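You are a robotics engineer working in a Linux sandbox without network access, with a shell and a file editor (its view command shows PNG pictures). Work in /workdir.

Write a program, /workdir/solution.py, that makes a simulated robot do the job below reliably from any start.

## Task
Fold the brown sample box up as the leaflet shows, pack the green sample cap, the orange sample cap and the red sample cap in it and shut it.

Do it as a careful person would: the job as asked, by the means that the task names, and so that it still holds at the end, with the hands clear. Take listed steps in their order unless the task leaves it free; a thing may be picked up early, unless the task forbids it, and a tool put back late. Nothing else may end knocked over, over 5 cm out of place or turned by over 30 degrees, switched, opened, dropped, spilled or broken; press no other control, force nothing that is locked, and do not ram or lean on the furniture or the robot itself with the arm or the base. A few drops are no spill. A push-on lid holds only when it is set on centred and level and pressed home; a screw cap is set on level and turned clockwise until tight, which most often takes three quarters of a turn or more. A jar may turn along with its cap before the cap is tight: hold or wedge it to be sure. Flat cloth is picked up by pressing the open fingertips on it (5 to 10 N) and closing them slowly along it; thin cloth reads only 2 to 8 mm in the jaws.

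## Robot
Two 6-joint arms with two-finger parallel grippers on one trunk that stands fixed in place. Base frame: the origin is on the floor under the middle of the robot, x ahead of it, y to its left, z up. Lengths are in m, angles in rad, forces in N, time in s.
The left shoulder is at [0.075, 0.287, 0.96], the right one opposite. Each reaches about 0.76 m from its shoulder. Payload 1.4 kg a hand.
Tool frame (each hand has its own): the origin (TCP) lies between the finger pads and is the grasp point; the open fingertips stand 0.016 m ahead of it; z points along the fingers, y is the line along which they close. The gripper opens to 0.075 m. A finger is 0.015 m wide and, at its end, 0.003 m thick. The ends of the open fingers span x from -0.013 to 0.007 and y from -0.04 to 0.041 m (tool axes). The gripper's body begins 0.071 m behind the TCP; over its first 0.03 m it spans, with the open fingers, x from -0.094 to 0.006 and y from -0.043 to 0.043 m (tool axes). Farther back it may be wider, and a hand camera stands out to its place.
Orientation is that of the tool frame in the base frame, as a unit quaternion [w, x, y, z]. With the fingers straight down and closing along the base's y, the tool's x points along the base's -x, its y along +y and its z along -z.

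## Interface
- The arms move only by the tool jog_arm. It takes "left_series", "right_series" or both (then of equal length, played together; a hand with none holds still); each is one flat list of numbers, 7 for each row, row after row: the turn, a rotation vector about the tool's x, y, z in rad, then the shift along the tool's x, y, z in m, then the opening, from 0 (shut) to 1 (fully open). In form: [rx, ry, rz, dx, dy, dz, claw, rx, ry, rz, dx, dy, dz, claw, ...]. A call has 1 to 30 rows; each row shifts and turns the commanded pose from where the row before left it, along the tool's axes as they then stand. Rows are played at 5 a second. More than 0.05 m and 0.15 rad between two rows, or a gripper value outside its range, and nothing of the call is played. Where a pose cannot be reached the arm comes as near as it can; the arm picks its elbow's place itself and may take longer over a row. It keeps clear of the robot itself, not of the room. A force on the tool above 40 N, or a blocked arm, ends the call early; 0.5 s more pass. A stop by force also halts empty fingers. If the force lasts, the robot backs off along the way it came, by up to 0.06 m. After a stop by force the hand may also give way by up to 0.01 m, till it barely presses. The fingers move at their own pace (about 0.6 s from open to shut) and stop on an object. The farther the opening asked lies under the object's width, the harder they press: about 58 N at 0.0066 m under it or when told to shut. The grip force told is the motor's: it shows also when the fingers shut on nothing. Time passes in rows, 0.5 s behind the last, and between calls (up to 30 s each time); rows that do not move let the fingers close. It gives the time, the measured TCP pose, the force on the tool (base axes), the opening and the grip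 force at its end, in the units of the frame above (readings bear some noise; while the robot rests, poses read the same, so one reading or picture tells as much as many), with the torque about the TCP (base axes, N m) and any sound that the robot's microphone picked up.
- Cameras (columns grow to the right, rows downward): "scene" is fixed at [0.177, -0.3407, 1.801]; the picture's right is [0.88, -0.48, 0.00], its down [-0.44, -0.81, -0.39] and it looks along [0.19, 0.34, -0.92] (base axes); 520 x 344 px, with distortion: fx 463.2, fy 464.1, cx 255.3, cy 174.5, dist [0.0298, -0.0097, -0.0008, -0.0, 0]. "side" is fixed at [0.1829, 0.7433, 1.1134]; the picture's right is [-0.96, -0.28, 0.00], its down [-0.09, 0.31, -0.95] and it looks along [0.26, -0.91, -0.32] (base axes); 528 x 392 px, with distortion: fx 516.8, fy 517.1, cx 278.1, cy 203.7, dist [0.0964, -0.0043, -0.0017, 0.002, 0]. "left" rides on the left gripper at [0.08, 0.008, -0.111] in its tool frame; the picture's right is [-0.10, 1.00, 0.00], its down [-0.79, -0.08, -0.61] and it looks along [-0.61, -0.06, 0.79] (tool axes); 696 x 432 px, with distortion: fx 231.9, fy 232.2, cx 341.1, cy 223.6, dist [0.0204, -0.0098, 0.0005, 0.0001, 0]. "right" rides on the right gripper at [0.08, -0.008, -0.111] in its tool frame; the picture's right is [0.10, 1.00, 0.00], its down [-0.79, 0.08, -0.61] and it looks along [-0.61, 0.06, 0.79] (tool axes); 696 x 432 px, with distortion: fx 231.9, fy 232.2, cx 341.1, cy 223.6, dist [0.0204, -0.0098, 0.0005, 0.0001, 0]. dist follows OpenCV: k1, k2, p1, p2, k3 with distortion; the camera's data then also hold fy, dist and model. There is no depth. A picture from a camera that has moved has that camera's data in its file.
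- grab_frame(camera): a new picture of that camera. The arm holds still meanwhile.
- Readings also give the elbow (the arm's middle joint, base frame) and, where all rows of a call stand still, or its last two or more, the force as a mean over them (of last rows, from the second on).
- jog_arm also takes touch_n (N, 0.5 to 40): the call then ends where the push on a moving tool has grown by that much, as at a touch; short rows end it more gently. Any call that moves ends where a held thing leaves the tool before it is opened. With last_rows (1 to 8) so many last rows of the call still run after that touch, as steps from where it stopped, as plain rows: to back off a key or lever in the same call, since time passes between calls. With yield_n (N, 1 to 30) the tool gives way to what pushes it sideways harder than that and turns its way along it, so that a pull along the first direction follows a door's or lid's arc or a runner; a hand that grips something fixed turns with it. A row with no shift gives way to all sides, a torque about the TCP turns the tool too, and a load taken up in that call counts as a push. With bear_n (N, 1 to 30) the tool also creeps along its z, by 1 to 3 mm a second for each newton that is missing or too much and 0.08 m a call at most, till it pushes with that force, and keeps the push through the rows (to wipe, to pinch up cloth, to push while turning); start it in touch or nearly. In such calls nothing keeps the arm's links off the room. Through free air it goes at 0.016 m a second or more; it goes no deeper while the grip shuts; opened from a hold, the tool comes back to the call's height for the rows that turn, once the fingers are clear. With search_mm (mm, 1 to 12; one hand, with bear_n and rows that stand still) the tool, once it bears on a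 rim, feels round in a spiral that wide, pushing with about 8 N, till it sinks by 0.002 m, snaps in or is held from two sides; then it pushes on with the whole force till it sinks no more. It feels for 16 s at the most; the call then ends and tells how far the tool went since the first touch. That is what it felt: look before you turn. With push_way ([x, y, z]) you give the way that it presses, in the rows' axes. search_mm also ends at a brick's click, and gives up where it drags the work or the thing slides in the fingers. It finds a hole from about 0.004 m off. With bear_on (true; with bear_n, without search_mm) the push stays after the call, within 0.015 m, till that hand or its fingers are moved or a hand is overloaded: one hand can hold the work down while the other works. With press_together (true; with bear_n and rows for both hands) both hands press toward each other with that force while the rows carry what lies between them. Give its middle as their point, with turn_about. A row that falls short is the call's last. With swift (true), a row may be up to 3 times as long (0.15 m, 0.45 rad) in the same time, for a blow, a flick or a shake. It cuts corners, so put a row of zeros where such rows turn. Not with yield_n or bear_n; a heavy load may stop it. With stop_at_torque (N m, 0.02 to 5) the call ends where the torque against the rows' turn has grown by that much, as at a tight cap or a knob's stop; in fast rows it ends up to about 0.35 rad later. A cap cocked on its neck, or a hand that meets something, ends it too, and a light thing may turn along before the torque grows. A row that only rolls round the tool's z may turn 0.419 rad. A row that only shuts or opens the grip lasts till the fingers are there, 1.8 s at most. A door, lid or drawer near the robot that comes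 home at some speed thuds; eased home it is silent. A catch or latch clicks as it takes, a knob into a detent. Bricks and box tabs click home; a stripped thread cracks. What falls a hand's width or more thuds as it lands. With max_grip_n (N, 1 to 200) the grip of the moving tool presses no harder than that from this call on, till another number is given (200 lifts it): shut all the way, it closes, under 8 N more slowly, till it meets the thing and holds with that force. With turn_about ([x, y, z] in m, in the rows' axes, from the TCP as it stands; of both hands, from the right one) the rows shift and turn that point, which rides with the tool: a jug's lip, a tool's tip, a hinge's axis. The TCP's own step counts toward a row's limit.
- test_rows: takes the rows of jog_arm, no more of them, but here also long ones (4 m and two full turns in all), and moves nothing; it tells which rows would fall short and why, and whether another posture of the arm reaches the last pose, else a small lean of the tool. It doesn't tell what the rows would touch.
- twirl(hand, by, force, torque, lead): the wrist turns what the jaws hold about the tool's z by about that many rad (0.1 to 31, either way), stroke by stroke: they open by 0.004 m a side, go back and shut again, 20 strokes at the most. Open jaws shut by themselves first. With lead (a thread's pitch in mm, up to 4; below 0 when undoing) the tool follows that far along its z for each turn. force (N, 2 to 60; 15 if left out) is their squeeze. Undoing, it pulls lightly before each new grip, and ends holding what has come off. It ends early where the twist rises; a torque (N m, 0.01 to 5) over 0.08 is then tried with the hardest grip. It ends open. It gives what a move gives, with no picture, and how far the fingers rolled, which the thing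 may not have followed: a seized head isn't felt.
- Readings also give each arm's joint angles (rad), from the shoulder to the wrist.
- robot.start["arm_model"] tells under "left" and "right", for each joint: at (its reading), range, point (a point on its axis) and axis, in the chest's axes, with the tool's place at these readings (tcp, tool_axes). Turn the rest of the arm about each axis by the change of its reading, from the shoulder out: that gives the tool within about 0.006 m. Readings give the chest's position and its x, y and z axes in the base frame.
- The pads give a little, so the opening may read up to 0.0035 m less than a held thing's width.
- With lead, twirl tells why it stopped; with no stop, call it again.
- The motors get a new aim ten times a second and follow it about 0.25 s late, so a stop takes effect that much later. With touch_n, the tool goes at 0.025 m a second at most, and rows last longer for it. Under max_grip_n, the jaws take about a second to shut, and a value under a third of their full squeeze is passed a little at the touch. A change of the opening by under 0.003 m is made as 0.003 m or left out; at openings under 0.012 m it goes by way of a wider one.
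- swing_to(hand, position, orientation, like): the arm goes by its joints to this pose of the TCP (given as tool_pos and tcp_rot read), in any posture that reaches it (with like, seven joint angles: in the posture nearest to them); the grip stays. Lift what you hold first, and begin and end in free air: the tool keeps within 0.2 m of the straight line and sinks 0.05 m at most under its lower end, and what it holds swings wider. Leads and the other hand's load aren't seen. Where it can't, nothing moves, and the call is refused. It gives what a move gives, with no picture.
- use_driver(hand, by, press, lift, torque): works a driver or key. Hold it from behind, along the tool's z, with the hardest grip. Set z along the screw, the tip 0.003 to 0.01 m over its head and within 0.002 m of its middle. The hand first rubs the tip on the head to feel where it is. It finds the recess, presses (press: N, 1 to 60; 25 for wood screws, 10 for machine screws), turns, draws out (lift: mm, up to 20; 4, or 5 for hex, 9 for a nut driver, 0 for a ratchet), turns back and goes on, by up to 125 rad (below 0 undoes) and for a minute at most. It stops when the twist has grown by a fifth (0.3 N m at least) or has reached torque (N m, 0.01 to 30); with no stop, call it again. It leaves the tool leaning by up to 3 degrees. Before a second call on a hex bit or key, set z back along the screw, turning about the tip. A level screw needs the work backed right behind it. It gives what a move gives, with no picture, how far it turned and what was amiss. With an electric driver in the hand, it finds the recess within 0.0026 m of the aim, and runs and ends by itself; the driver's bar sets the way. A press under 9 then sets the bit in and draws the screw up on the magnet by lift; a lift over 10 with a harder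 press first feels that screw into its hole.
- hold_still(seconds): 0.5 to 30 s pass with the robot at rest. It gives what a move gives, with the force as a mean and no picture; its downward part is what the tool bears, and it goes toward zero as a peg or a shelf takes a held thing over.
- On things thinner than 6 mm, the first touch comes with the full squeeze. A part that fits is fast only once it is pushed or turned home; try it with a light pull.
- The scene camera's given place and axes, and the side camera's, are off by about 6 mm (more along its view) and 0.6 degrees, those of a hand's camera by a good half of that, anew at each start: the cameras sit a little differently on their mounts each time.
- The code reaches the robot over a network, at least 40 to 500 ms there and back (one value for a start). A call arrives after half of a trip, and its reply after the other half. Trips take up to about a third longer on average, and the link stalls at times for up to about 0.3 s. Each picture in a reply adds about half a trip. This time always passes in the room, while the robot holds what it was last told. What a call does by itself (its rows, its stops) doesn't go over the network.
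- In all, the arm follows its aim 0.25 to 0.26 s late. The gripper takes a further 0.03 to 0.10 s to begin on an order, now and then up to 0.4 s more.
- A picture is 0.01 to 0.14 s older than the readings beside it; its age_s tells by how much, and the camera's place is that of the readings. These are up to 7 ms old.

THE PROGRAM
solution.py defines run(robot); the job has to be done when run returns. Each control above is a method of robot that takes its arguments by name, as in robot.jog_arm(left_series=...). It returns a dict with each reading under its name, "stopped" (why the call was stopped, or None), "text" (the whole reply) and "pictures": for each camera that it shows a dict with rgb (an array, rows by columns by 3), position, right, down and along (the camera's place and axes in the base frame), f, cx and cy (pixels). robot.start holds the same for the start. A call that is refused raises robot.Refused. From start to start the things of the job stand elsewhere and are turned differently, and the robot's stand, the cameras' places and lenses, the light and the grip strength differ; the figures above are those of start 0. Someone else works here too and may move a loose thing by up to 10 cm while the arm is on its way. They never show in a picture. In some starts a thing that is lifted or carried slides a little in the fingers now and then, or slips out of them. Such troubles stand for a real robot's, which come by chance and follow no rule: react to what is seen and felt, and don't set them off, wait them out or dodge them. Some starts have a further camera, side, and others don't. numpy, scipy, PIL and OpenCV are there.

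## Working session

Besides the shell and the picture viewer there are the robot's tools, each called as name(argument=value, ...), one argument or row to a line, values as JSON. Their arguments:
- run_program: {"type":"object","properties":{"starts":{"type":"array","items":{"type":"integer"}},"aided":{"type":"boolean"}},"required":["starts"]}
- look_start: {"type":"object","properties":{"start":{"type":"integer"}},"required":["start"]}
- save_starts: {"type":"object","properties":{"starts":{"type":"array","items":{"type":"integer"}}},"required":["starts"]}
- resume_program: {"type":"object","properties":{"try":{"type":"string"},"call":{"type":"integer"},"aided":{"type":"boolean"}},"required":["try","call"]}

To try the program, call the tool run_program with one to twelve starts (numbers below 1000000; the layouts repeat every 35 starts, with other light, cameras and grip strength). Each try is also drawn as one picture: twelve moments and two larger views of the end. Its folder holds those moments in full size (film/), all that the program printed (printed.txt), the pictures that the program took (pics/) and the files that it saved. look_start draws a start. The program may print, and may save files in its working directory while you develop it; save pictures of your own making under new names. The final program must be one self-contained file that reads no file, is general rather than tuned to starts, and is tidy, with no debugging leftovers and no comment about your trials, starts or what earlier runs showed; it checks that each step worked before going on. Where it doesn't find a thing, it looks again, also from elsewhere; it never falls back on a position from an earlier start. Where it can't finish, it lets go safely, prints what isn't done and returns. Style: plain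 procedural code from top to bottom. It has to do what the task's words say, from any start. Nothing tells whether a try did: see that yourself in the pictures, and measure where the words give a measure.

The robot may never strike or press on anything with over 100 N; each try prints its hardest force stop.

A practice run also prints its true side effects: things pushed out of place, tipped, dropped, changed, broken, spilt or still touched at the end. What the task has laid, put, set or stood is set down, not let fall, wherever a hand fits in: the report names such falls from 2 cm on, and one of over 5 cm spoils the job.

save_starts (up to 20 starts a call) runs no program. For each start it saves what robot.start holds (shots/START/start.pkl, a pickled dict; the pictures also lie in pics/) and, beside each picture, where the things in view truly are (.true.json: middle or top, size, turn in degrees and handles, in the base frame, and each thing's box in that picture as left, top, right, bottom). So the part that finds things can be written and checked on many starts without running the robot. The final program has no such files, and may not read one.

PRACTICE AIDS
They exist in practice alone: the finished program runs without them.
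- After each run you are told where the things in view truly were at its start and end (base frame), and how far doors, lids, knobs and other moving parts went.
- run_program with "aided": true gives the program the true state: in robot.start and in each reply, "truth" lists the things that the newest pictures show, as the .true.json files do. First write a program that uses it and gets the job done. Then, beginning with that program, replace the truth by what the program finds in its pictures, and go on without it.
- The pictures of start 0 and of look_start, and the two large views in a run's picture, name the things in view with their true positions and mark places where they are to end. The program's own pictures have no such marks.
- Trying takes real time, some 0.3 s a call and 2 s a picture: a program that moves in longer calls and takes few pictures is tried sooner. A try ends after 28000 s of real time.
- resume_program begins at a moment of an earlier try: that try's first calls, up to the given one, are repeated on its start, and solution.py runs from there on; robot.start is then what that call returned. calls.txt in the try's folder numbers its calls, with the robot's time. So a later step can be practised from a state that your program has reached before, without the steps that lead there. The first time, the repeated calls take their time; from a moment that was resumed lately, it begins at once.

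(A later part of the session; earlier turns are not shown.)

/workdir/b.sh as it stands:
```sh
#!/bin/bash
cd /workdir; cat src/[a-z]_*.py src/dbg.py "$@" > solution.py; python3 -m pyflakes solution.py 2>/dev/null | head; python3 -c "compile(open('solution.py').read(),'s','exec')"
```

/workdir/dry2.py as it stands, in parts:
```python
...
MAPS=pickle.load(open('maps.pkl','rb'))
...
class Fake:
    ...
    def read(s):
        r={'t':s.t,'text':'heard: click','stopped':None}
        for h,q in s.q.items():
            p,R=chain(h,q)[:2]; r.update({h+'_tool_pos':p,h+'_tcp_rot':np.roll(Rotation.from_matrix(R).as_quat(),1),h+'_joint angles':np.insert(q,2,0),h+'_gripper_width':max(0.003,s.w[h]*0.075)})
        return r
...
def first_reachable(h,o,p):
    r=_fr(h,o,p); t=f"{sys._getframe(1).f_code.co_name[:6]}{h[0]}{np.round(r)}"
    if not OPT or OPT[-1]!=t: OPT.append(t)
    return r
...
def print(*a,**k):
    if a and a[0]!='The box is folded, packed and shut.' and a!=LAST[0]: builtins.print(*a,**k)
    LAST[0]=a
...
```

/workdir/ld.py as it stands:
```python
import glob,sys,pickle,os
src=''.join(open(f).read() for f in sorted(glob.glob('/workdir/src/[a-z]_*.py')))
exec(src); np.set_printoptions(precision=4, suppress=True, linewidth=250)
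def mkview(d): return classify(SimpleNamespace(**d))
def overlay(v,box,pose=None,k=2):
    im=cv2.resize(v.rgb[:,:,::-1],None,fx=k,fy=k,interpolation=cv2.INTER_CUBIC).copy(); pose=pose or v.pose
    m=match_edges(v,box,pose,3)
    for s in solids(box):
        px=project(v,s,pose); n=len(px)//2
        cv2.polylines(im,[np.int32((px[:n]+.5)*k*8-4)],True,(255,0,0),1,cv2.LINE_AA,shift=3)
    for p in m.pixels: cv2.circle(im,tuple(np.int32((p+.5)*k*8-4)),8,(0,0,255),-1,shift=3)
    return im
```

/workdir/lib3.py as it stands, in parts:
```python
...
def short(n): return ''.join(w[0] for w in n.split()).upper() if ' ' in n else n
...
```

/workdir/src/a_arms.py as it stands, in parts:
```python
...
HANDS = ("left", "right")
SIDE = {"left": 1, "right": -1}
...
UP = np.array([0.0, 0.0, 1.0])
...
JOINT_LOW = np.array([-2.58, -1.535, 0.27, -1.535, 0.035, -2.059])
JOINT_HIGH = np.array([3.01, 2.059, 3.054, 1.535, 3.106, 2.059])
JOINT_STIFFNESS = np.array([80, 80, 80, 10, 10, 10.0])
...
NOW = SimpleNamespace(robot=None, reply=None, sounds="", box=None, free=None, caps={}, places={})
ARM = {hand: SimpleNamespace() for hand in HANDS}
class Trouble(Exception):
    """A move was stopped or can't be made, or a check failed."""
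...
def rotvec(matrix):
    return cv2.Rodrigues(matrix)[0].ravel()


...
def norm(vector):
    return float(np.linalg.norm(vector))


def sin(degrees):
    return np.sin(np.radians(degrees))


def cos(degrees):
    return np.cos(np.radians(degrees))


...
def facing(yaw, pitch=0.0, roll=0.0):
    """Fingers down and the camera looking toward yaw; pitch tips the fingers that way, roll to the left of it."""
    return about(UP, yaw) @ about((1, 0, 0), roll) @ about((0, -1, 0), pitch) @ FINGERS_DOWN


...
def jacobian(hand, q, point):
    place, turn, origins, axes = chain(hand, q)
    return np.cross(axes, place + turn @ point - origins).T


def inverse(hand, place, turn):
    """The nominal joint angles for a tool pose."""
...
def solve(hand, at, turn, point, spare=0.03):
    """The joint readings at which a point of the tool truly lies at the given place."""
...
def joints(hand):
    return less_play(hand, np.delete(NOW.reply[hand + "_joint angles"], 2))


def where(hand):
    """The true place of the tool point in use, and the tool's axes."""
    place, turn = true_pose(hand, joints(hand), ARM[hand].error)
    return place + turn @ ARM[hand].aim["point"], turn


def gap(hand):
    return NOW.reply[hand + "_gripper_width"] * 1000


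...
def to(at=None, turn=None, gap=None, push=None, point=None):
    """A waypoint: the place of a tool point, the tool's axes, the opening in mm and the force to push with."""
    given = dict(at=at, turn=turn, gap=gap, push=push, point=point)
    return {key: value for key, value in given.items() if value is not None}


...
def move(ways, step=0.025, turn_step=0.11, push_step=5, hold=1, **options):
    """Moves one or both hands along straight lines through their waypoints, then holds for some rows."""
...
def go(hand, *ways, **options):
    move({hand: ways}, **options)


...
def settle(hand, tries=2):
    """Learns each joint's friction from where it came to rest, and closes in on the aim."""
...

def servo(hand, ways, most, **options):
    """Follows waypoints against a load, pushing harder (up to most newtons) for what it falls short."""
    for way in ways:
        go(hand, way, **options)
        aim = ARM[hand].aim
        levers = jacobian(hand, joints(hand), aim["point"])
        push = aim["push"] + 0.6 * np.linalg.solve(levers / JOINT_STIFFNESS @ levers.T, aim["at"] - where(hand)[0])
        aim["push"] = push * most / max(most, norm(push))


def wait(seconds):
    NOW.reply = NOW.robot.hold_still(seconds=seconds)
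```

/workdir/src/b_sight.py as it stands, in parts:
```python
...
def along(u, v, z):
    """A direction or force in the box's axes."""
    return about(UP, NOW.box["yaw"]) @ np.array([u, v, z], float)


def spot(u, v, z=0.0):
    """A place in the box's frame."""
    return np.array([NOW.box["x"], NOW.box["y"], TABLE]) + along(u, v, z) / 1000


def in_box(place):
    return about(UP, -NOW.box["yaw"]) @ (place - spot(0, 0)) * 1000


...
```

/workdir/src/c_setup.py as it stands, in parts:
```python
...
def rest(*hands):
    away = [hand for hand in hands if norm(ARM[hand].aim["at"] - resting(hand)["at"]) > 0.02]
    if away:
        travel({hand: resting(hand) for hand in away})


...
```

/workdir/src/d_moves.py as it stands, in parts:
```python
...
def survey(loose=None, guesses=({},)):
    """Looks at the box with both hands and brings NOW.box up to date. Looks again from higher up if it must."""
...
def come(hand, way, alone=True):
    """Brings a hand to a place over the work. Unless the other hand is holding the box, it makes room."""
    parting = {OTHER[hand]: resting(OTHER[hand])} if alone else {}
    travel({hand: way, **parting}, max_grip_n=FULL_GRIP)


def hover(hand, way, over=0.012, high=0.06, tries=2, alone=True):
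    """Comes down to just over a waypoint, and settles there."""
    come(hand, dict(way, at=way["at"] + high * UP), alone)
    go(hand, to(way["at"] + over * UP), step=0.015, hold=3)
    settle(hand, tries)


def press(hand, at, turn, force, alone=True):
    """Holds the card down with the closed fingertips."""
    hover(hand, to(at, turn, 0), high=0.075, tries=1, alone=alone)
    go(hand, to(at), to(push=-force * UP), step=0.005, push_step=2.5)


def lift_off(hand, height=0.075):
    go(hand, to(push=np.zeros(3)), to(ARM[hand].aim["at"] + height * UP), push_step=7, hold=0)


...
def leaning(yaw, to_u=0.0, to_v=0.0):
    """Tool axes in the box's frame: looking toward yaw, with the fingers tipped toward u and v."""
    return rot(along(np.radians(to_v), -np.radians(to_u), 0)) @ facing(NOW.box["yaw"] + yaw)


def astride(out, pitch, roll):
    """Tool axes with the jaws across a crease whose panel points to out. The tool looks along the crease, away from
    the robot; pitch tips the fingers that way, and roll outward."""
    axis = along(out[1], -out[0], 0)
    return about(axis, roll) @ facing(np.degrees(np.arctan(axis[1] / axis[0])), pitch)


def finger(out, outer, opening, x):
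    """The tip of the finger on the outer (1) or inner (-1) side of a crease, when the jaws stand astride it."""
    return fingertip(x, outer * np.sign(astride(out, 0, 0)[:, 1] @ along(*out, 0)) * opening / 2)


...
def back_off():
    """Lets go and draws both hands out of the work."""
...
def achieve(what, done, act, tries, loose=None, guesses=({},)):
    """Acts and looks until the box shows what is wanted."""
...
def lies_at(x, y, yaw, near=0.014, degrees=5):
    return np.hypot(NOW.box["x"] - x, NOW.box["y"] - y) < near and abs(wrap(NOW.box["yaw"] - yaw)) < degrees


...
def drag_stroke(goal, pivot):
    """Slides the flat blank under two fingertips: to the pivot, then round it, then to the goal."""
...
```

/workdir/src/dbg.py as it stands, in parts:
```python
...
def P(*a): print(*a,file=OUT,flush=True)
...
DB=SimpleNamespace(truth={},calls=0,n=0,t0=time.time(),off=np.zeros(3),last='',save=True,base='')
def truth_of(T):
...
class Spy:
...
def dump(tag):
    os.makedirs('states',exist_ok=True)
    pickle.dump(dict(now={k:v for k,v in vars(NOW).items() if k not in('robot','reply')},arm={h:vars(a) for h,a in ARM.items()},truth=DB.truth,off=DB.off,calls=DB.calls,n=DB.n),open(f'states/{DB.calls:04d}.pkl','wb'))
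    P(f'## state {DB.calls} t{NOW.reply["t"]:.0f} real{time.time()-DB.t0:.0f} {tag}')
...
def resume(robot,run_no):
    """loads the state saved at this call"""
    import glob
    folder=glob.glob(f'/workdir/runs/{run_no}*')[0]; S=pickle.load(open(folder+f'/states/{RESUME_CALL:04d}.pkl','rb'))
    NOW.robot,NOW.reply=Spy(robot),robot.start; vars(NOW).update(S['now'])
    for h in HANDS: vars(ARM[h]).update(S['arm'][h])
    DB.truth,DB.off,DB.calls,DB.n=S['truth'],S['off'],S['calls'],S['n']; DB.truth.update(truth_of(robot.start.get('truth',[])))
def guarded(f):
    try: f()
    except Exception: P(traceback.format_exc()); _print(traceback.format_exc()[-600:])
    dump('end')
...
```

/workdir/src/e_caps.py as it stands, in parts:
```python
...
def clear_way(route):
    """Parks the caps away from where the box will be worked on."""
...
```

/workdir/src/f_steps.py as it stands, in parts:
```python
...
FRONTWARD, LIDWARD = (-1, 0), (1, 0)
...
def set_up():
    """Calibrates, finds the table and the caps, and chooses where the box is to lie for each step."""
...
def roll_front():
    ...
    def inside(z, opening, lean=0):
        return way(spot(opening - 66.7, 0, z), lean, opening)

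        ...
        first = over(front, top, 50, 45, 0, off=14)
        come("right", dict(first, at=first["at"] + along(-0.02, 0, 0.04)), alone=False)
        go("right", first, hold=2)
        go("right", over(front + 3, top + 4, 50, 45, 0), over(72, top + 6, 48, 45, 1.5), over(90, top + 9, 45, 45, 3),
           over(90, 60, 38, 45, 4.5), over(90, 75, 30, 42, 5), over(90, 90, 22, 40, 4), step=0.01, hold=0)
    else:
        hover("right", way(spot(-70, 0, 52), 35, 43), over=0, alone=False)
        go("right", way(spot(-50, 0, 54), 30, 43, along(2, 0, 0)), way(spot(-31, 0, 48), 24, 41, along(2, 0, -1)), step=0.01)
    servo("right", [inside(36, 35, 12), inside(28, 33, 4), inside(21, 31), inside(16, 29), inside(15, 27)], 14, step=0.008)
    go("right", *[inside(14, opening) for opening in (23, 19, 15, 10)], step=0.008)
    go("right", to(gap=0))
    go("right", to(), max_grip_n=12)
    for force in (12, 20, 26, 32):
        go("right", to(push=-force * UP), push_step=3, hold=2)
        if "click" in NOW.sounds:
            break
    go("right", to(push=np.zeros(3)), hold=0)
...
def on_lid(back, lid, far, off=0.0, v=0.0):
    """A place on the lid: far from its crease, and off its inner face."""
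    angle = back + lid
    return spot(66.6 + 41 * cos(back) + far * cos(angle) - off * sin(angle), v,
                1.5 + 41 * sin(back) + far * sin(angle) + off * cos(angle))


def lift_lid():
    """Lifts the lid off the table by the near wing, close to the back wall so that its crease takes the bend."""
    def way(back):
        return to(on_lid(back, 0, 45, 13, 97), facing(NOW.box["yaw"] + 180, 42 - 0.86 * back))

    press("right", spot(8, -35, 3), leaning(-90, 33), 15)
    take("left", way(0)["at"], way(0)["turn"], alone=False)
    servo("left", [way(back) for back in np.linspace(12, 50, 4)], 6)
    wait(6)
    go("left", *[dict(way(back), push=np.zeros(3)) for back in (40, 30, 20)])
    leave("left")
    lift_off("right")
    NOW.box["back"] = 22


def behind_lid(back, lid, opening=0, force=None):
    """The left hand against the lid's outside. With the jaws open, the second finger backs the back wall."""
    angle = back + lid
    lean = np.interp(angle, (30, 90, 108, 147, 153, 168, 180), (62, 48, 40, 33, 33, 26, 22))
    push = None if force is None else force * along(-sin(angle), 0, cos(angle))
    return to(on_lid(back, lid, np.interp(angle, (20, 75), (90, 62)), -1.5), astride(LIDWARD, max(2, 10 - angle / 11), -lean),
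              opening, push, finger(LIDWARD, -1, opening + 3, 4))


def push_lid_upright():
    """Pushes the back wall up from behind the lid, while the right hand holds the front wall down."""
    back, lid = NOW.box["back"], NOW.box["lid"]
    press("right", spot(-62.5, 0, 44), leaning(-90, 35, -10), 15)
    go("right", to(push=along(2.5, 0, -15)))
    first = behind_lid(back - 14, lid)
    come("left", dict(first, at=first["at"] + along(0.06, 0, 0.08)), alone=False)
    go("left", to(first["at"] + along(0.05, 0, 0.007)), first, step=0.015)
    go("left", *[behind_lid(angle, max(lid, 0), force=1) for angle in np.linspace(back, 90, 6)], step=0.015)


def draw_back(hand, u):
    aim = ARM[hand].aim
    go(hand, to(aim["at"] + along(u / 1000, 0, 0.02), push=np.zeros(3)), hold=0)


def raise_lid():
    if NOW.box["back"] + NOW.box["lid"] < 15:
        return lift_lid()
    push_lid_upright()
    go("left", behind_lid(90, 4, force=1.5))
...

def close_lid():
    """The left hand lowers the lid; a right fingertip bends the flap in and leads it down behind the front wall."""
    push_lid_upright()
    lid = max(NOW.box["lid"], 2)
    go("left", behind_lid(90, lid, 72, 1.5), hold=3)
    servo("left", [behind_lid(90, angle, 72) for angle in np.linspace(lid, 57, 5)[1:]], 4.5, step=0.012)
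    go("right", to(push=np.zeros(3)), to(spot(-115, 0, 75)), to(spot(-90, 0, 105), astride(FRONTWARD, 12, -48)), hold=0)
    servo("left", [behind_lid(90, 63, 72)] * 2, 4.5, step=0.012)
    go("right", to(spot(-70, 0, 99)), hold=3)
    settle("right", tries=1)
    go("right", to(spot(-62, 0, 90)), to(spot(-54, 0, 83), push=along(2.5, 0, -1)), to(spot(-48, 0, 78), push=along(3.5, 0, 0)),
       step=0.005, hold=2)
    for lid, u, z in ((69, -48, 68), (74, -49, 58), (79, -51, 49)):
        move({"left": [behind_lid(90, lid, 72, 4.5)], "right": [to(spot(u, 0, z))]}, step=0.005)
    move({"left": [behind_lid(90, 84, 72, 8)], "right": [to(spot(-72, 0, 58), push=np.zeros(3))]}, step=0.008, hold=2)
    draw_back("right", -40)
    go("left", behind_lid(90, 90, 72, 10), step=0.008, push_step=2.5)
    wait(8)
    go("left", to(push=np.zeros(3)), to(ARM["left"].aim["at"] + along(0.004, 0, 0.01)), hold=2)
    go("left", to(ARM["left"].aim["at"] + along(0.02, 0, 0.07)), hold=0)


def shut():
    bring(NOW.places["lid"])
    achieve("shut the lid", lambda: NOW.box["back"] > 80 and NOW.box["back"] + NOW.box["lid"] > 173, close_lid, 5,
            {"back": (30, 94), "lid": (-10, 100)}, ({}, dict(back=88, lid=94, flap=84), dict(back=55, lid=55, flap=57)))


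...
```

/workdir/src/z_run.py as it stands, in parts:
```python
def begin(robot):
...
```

```bash
cd /workdir; cp -r src /tmp/src_ctx10; python3 - <<'E'
import re
def sub(f,a,b,n=1):
    s=open('src/'+f).read(); assert s.count(a)>=1,(f,a); open('src/'+f,'w').write(s.replace(a,b))
sub('a_arms.py','''def servo(hand, ways, most, **options):
    """Follows waypoints against a load, pushing harder (up to most newtons) for what it falls short."""
    for way in ways:
        go(hand, way, **options)
        aim = ARM[hand].aim
        levers = jacobian(hand, joints(hand), aim["point"])
        push = aim["push"] + 0.6 * np.linalg.solve(levers / JOINT_STIFFNESS @ levers.T, aim["at"] - where(hand)[0])
        aim["push"] = push * most / max(most, norm(push))
''','''def servo(ways, most, **options):
    """Follows waypoints against a load, each hand pushing harder (up to most newtons) for what it falls short."""
    for leg in zip(*ways.values()):
        move({hand: [way] for hand, way in zip(ways, leg)}, **options)
        for hand in ways:
            aim = ARM[hand].aim
            levers = jacobian(hand, joints(hand), aim["point"])
            push = aim["push"] + 0.6 * np.linalg.solve(levers / JOINT_STIFFNESS @ levers.T, aim["at"] - where(hand)[0])
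            aim["push"] = push * most / max(most, norm(push))
''')
sub('f_steps.py','''    servo("right", [inside(36, 35, 12), inside(28, 33, 4), inside(21, 31), inside(16, 29), inside(15, 27)], 14, step=0.008)''',
'''    servo({"right": [inside(36, 35, 12), inside(28, 33, 4), inside(21, 31), inside(16, 29), inside(15, 27)]}, 14, step=0.008)''')
sub('f_steps.py','''servo("left", [way(back) for back in np.linspace(12, 50, 4)], 6)''','''servo({"left": [way(back) for back in np.linspace(12, 50, 4)]}, 6)''')
s=open('src/f_steps.py').read()
a=s.index('def behind_lid'); b=s.index('def draw_back')
s=s[:a]+'''def behind_lid(back, lid, opening=0, force=None):
    """A left fingertip against the lid's outside."""
    angle = back + lid
    lean = np.interp(angle, (30, 90, 138, 147, 153), (62, 48, 45, 39, 35))
    push = None if force is None else force * along(-sin(angle), 0, cos(angle))
    return to(on_lid(back, lid, np.interp(angle, (20, 75), (90, 66)), -1.5), astride(LIDWARD, max(2, 10 - angle / 11), -lean),
              opening, push, finger(LIDWARD, -1, opening + 3, 4))


def behind_back(back, lean):
    """The open left jaws, one fingertip against the back wall's outside and the other over the lid."""
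    return to(on_lid(back, 0, -11, -3), astride(LIDWARD, 2, -lean), 72, point=finger(LIDWARD, 1, 75, 4))


def get_behind(first):
    """The right hand holds the front wall down, and the left one comes in from behind the box."""
    press("right", spot(-62.5, 0, 44), leaning(-90, 35, -10), 15)
    go("right", to(push=along(2.5, 0, -15)))
    come("left", dict(first, at=first["at"] + along(0.06, 0, 0.08)), alone=False)
    go("left", to(first["at"] + along(0.05, 0, 0.007)), first, step=0.015)


def push_lid_upright():
    back, lid = NOW.box["back"], NOW.box["lid"]
    get_behind(behind_lid(back - 14, lid))
    go("left", *[behind_lid(angle, max(lid, 0), force=1) for angle in np.linspace(back, 90, 6)], step=0.015)


'''+s[b:]
a=s.index('def close_lid'); b=s.index('def shut():')
s=s[:a]+'''def lower_lid():
    """Stands the back wall up and bends the lid over it. A lid bent before mustn't meet the ears on the way."""
    if NOW.box["lid"] < 25:
        push_lid_upright()
        lid = max(NOW.box["lid"], 2)
        go("left", behind_lid(90, lid, 72, 1.5), hold=3)
        servo({"left": [behind_lid(90, angle, 72) for angle in np.linspace(lid, 57, 5)[1:]]}, 4.5, step=0.012)
    else:
        get_behind(behind_back(NOW.box["back"] - 8, 62))
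        servo({"left": [behind_back(back, lean) for back, lean in ((60, 62), (70, 62), (80, 58), (88, 50), (90, 42))]},
              8, step=0.012)
    servo({"left": [behind_back(90, 35)] * 2}, 6, step=0.012)


def over_corner(u, z, lean):
    """The right jaws astride the lid's front corner: the steered fingertip on the flap, the other on the lid."""
    return to(spot(u, 0, z), astride(FRONTWARD, 12, -lean), 38, point=finger(FRONTWARD, 1, 38, 5))


def tuck_flap():
    """Bends the flap in and leads it down behind the front wall, while the left hand keeps the box from sliding."""
    go("left", to(push=-4 * UP))
    go("right", to(push=np.zeros(3)), to(spot(-80, 0, 62)), to(spot(-115, 0, 80)), to(spot(-110, 0, 125)), hold=0)
    go("right", over_corner(-68, 122, -2))
    for deeper in (0, 3, 6, 9):
        go("right", dict(over_corner(-66, 100, -2), push=np.zeros(3)), hold=3)
        settle("right", tries=1)
        path = [over_corner(u + deeper * (i > 1), z, lean) for i, (u, z, lean) in enumerate(
            ((-64, 90, 1), (-63, 79, 9.5), (-60, 70, 15), (-55, 63, 18), (-55, 62, 19), (-55, 54, 23), (-56, 44, 28)))]
        servo({"left": [to()] * len(path), "right": path}, 10, step=0.006)
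        go("right", to(), hold=2)
        if in_box(where("right")[0])[2] < 49.5:
            return
        go("right", dict(over_corner(-64, 80, 9), push=np.zeros(3)), hold=0)
    raise Trouble("the flap doesn't get past the front wall")


def close_lid():
    lower_lid()
    tuck_flap()
    go("right", dict(over_corner(-62, 60, -2), push=-3 * UP), dict(over_corner(-63, 44.5, -4), push=-9 * UP), step=0.006, hold=2)
    wait(8)
    draw_back("left", 20)
    lift_off("left")
    lift_off("right")


'''+s[b:]
open('src/f_steps.py','w').write(s)
E
cat > exp/f3.py <<'E'

RESUME_CALL=703
def pinch_new(hand, crease, out, length, force=20, inward=4, slow=False):
    def way(opening, height, reach=None):
        far = np.sqrt(length ** 2 - height ** 2) - np.sqrt((reach or opening) ** 2 - height ** 2) - 1.5
        roll = np.degrees(np.arcsin((height - 5) / opening))
        return to(spot(*(np.array(crease) + far * np.array(out)), 3), astride(out, pitch, roll), opening, point=finger(out, -1, opening + 3, x))
    at = spot(*(np.array(crease) - (68 - length) * np.array(out)), 3)
    pitch = first_reachable(hand, range(0, 18, 2), lambda p: [(at, astride(out, p, 32), finger(out, -1, 50, 1))])
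    x = 1 if pitch < 8 else 5
    hover(hand, way(74, 0, 66.5))
    go(hand, to(at), to(push=-force * UP), step=0.005, push_step=3)
    push = -force * UP - inward * along(*out, 0)
    go(hand, way(70, 0, 66.5), dict(way(66, 0), push=push), way(63, 0), way(60, 0),
       *[way(w, h) for w, h in ((57, 6), (54, 12), (51, 19), (48, 26))], turn_step=0.075 if slow else 0.148, hold=1)
    P('   top grip',round(NOW.reply[hand+'_gripper_force']),'w',round(gap(hand)))
    go(hand, to(gap=75, point=finger(out, -1, 75, x)), to(push=np.zeros(3)), to(ARM[hand].aim['at'] + 0.01 * UP),
       to(at + 0.05 * UP, astride(out, pitch, 5)), push_step=10, hold=0)
VAR=[dict(),dict(slow=True),dict(force=16,inward=0)]
def trial(k,hand,name,crease,out,length):
    for i in range(2):
        P('TRIAL',name,hand,'var',k%3,i)
        try: pinch_new(hand,crease,out,length,**VAR[k%3])
        except (Trouble,NOW.robot.Refused) as e: P('trouble',e); back_off(); survey({name:(0,44)}); return
        survey({name:(0,44)}); P('RESULT',name,hand,'var',k%3,i,round(DB.truth.get(name,-99)))
        if DB.truth.get(name,0)>11: return
def probe():
    rng=np.random.default_rng(int(abs(NOW.box['x'])*1e7)); res=[]; rest(*HANDS)
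    while len(res)<260:
        h=HANDS[len(res)%2]; s=SIDE[h]; R=facing(s*rng.uniform(-120,100),rng.uniform(-15,30),rng.uniform(-20,20))
        p=np.array([rng.uniform(0.17,0.29),s*rng.uniform(-0.08,0.55),rng.uniform(0.76,0.88)])
        try: q=inverse(h,p,R); q1=inverse(h,p+[0.1,0,0.04],R)
        except Trouble: continue
        if min((np.array([q,q1])-JOINT_LOW).min(),(JOINT_HIGH-np.array([q,q1])).min())<0.06: continue
        p0,Ra=ARM[h].command; rows=[]
        for pp in (p+[0.1,0,0.04],p):
            rows+=[*rotvec(Ra.T@R),*(Ra.T@(pp-p0)),1.0]; p0,Ra=pp,R
        try: res.append((h,q,NOW.robot.r.test_rows(**{h+'_series':[float(x) for x in rows]})['text']))
        except NOW.robot.Refused as e: res.append((h,q,'refused '+str(e)))
    pickle.dump((res,{h:ARM[h].error for h in HANDS}),open('probe.pkl','wb'))
def quick():
    set_up(); k=int(NOW.caps['red'][0]*1e4); clear_way(("front","left side"))
    for goal,items in ((NOW.places['front'],(('right','top',(-111,10),FRONTWARD,43.5),('left','flap',(230.5,-5),LIDWARD,32))),
                       (NOW.places['left wing'],(('left','right wing',(170,-97),(0,-1),32.5),)),
                       (NOW.places['left side'],(('left','right side',(20,-101.5),(0,-1),41),('right','left side',(20,101.5),(0,1),41)))):
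        try: achieve('drag',lambda:lies_at(*goal,0.025,8),lambda:drag_stroke(goal,NOW.places['pivot']),6)
        except Trouble as e: P('trouble',e); continue
        for it in items: k+=1; trial(k,*it)
    probe()
def run(robot):
    if robot.start['t']>100: resume(robot,'061_start12'); guarded(lambda:(close_lid(),survey({"back": (30, 94), "lid": (-10, 100)}, ({}, dict(back=88, lid=94, flap=84), dict(back=55, lid=55, flap=57)))))
    else: begin(Spy(robot)); DB.truth=truth_of(robot.start.get('truth',[])); guarded(quick)
E
./b.sh exp/f3.py; python3 dry2.py -v 0 12 1; grep -n "## state 70[0-9]" runs/061_start12/out.txt
```

```text
0 0.20 0.66 -0.40 t1191 g[31 23]>[27 41] o[52-22]>[25-35] r[35-22]>[57-36] g[27 41]>[25-18]
   pr2 fr14 pl2 fl14 er[0 0] er[9 0] el[0 0] el[9 0] pr0 pl0 fl8 pr0 fr8 pl0 fl8
      arms 5 close_lid<shut r[ 35 -11  78]
      plate 11 take<fold_ear<fold_ears r[ 29 -11  76]
      table 13 fork<raise_front<fold_front r[ 40 -18  74]
      table 13 fork<fold<stand_up<fold_sides r[42 -9 74]
      table 13 fork<fold<stand_up<fold_wings l[37 12 74]
      box 14 press<lift_lid<raise_lid<fold_back r[38 -4 74]
      box 14 come<hover<take<lift_lid l[23  9 81]
      box 14 hover<take<lift_lid<raise_lid l[23  9 78]
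      plate 14 get_behind<push_lid_upright<raise_lid<fold_back l[32 14 76]
      caps 20 hover<fork<raise_front<fold_front r[ 40 -21  75]
      caps 20 lower_lid<close_lid<shut l[34  2 77]
      plate 21 fork<fold<stand_up<fold_wings l[31 20 74]
      plate 21 hover<take<lift_lid<raise_lid l[23  9 78]
      plate 22 hover<fork<fold<stand_up l[31 22 75]
      table 24 take<lift_lid<raise_lid<fold_back l[23  9 75]
      arms 24 fold_ear<fold_ears l[42 13 77]
      box 25 roll_front<fold_front r[39 -8 79]
      plate 25 come<hover<fork<fold l[31 22 80] r[ 27 -34  91]
      box 27 press<fold_ear<fold_ears r[42 -2 74]
      box 27 come<hover<take<fold_ear l[29 11 82]
      plate 29 come<hover<take<lift_lid l[23  9 81]
      caps 29 fork<fold<stand_up<fold_wings l[31 20 74]
12 0.20 0.69 -0.30 t1146 o[36-9]>[62-26] r[46-11]>[27-26] g[42 44]>[25-14]
   pr2 fr14 pl2 fl14 er[0 0] er[9 0] el[0 0] el[9 0] pr2 pl0 fl8 pr0 fr8 pl0 fl8
      arms 5 close_lid<shut r[35 -6 78]
      box 9 carry_cap<carry_cap<move_cap<pack r[40  0 75]
      leafL 10 carry_cap<carry_cap<move_cap<fold_back l[42 44 75]
      plate 11 take<fold_ear<fold_ears r[ 29 -11  76]
      table 13 fork<raise_front<fold_front r[40 -9 74]
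      plate 13 carry_cap<carry_cap<move_cap<fold_back l[ 25 -14  75]
      caps 13 hover<fork<raise_front<fold_front r[ 40 -12  75]
      table 13 fork<fold<stand_up<fold_sides r[42 -9 74]
      table 13 fork<fold<stand_up<fold_wings l[37 12 74]
      caps 14 fork<fold<stand_up<fold_wings r[ 37 -12  74]
      box 14 press<lift_lid<raise_lid<fold_back r[38  1 74]
      box 14 come<hover<take<lift_lid l[23 14 81]
      box 14 hover<take<lift_lid<raise_lid l[23 14 78]
      leafL 19 come<carry_cap<carry_cap<move_cap l[42 44 83] r[ 27 -34  91]
      caps 20 lower_lid<close_lid<shut l[34  7 77]
      plate 21 hover<take<lift_lid<raise_lid l[23 14 78]
      plate 22 hover<fork<fold<stand_up l[31 27 75]
      plate 22 fork<fold<stand_up<fold_wings l[31 25 74]
      table 24 take<lift_lid<raise_lid<fold_back l[23 14 75]
      arms 24 fold_ear<fold_ears l[42 13 77]
      caps 24 fork<fold<stand_up<fold_sides r[42 -9 74]
      box 25 roll_front<fold_front r[39  1 79]
      plate 25 come<hover<fork<fold l[31 27 80] r[ 27 -34  91]
      box 27 press<fold_ear<fold_ears r[42 -2 74]
      box 27 come<hover<take<fold_ear l[29 11 82]
      plate 29 come<hover<take<lift_lid l[23 14 81]
1 0.15 0.64 -0.35 t1154 g[25 27]>[22 45] o[53-18]>[52-30] r[39-27]>[61-30] g[22 45]>[23-13]
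   pr2 fr14 pl2 fl14 er[0 0] er[9 0] el[0 0] el[9 0] pr0 pl0 fl8 pr0 fr8 pl0 fl8
      arms 5 close_lid<shut r[35 -6 78]
      plate 11 take<fold_ear<fold_ears r[ 29 -11  76]
      table 13 fork<raise_front<fold_front r[ 35 -14  74]
      table 13 fork<fold<stand_up<fold_sides l[42  9 74]
      table 13 fork<fold<stand_up<fold_wings l[37 12 74]
      box 14 press<lift_lid<raise_lid<fold_back r[38  1 74]
      box 14 come<hover<take<lift_lid l[23 14 81]
      box 14 hover<take<lift_lid<raise_lid l[23 14 78]
      plate 15 get_behind<push_lid_upright<raise_lid<fold_back l[32 19 76]
      leafB 17 carry_cap<carry_cap<move_cap<pack r[ 61 -30  75]
      plate 20 take<carry_stroke<bring<fold_wings r[24 -2 76]
      caps 20 lower_lid<close_lid<shut l[34  7 77]
      plate 21 hover<take<lift_lid<raise_lid l[23 14 78]
      plate 22 hover<fork<fold<stand_up l[31 27 75]
      table 24 take<lift_lid<raise_lid<fold_back l[23 14 75]
      arms 24 fold_ear<fold_ears r[ 42 -13  77]
      box 25 roll_front<fold_front r[34 -3 79]
      plate 25 come<hover<fork<fold l[31 27 80] r[ 27 -34  91]
      box 27 press<fold_ear<fold_ears l[42  2 74]
      box 27 come<hover<take<fold_ear r[ 29 -11  82]
      leafL 27 fork<fold<stand_up<fold_wings l[31 25 74]
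      plate 29 carry_cap<carry_cap<move_cap<pack r[ 23 -13  75]
      plate 29 come<hover<take<lift_lid l[23 14 81]
757:## state 701 t1602 real3237 survey
759:## state 703 t1606 real3242 step shutting the lid
```

```bash
cd /workdir; cat > t.py <<'E'
__name__='x'
exec(open('dry2.py').read())
exec(open('exp/f3.py').read().split('def run(robot)')[0]); P=lambda *a:0
box,caps,free=MAPS[0]; F=Fake(); F.xe,F.foot,F.ye=.2,.66,-.4; NOW.box=dict(box,x=.38,y=0,yaw=98)
_read=F.read
F.read=lambda: dict(_read(),left_gripper_force=0,right_gripper_force=0)
_j=F.jog_arm
def j(**kw):
    for h in HANDS:
        if h+'_series' in kw and SHOW: print(np.round(np.reshape(kw[h+'_series'],(-1,7))*[57,57,57,1e3,1e3,1e3,75],1))
    return _j(**kw)
F.jog_arm=j
def go2():
    global SHOW
    SHOW=0; pinch_new('right',(-111,10),FRONTWARD,43.5); SHOW=1;  pinch_new('left',(230.5,-5),LIDWARD,32)
def run(r): begin(r); go2()
import builtins; print=builtins.print
run(F)
E
python3 t.py | tail -32
```

```text
 [ 0.   0.   0.   0.   0.   0.  74. ]]
[[ 0.   0.   0.   0.   0.3  3.9 74. ]
 [ 0.   0.   0.   0.   0.3  3.9 74. ]
 [ 0.   0.   0.   0.   0.3  3.9 74. ]
 [-1.1  0.1  0.   1.5  3.9  4.  74. ]
 [-1.1  0.1  0.   1.5  3.8  4.  74. ]
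 [-1.1  0.1  0.   1.6  3.8  4.  74. ]
 [-1.1  0.1  0.   1.6  3.7  3.9 74. ]
 [-1.1  0.1  0.   1.7  3.7  3.9 74. ]
 [-1.1  0.1  0.1  1.7  3.6  3.9 74. ]
 [-1.1  0.1  0.1  1.8  3.5  3.9 74. ]
 [ 0.   0.   0.   0.   0.   0.  74. ]]
[[  0.5  -0.4  -0.   -3.1  -3.2  -0.8  70. ]
 [  4.8  -1.1  -0.2  -6.3 -20.6  -2.4  66. ]
 [  0.4  -0.1   0.8   0.1   6.6  -2.4  63. ]
 [  0.5  -0.6   0.1  -2.6   0.3  -3.3  60. ]
 [ -5.5   0.6  -1.3  -2.4  -8.2  -0.5  57. ]
 [ -3.9  -0.8  -0.7  -4.   -9.9  -1.8  54. ]
 [ -2.5  -0.6  -0.6  -2.8  -7.5  -0.6  51. ]
 [ -2.5  -0.6  -0.7  -2.7  -7.9  -0.   51. ]
 [ -3.   -0.8  -0.9  -3.  -10.3   0.6  48. ]
 [ -3.   -0.8  -1.1  -2.5 -10.5   1.3  48. ]
 [  0.    0.    0.    0.    0.    0.   48. ]]
[[  0.2  -1.6   0.4  -6.8  20.4  -6.8  75. ]
 [ -2.9   0.9   1.6   2.5  15.1  -9.3  75. ]
 [ -2.8   0.9   1.6   3.1  15.6  -9.2  75. ]
 [ -2.8   0.9   1.7   3.7  16.1  -9.   75. ]
 [ -0.1   0.2   0.1  -3.1   5.8 -15.3  75. ]
 [  6.7   0.4  -0.1   5.   -2.4  -1.1  75. ]
 [  5.2  -0.1   0.   -0.2   1.6  -7.1  75. ]
 [  5.2  -0.1   0.   -0.2   0.6  -7.1  75. ]
 [  5.2  -0.1   0.   -0.2  -0.3  -7.   75. ]]
```

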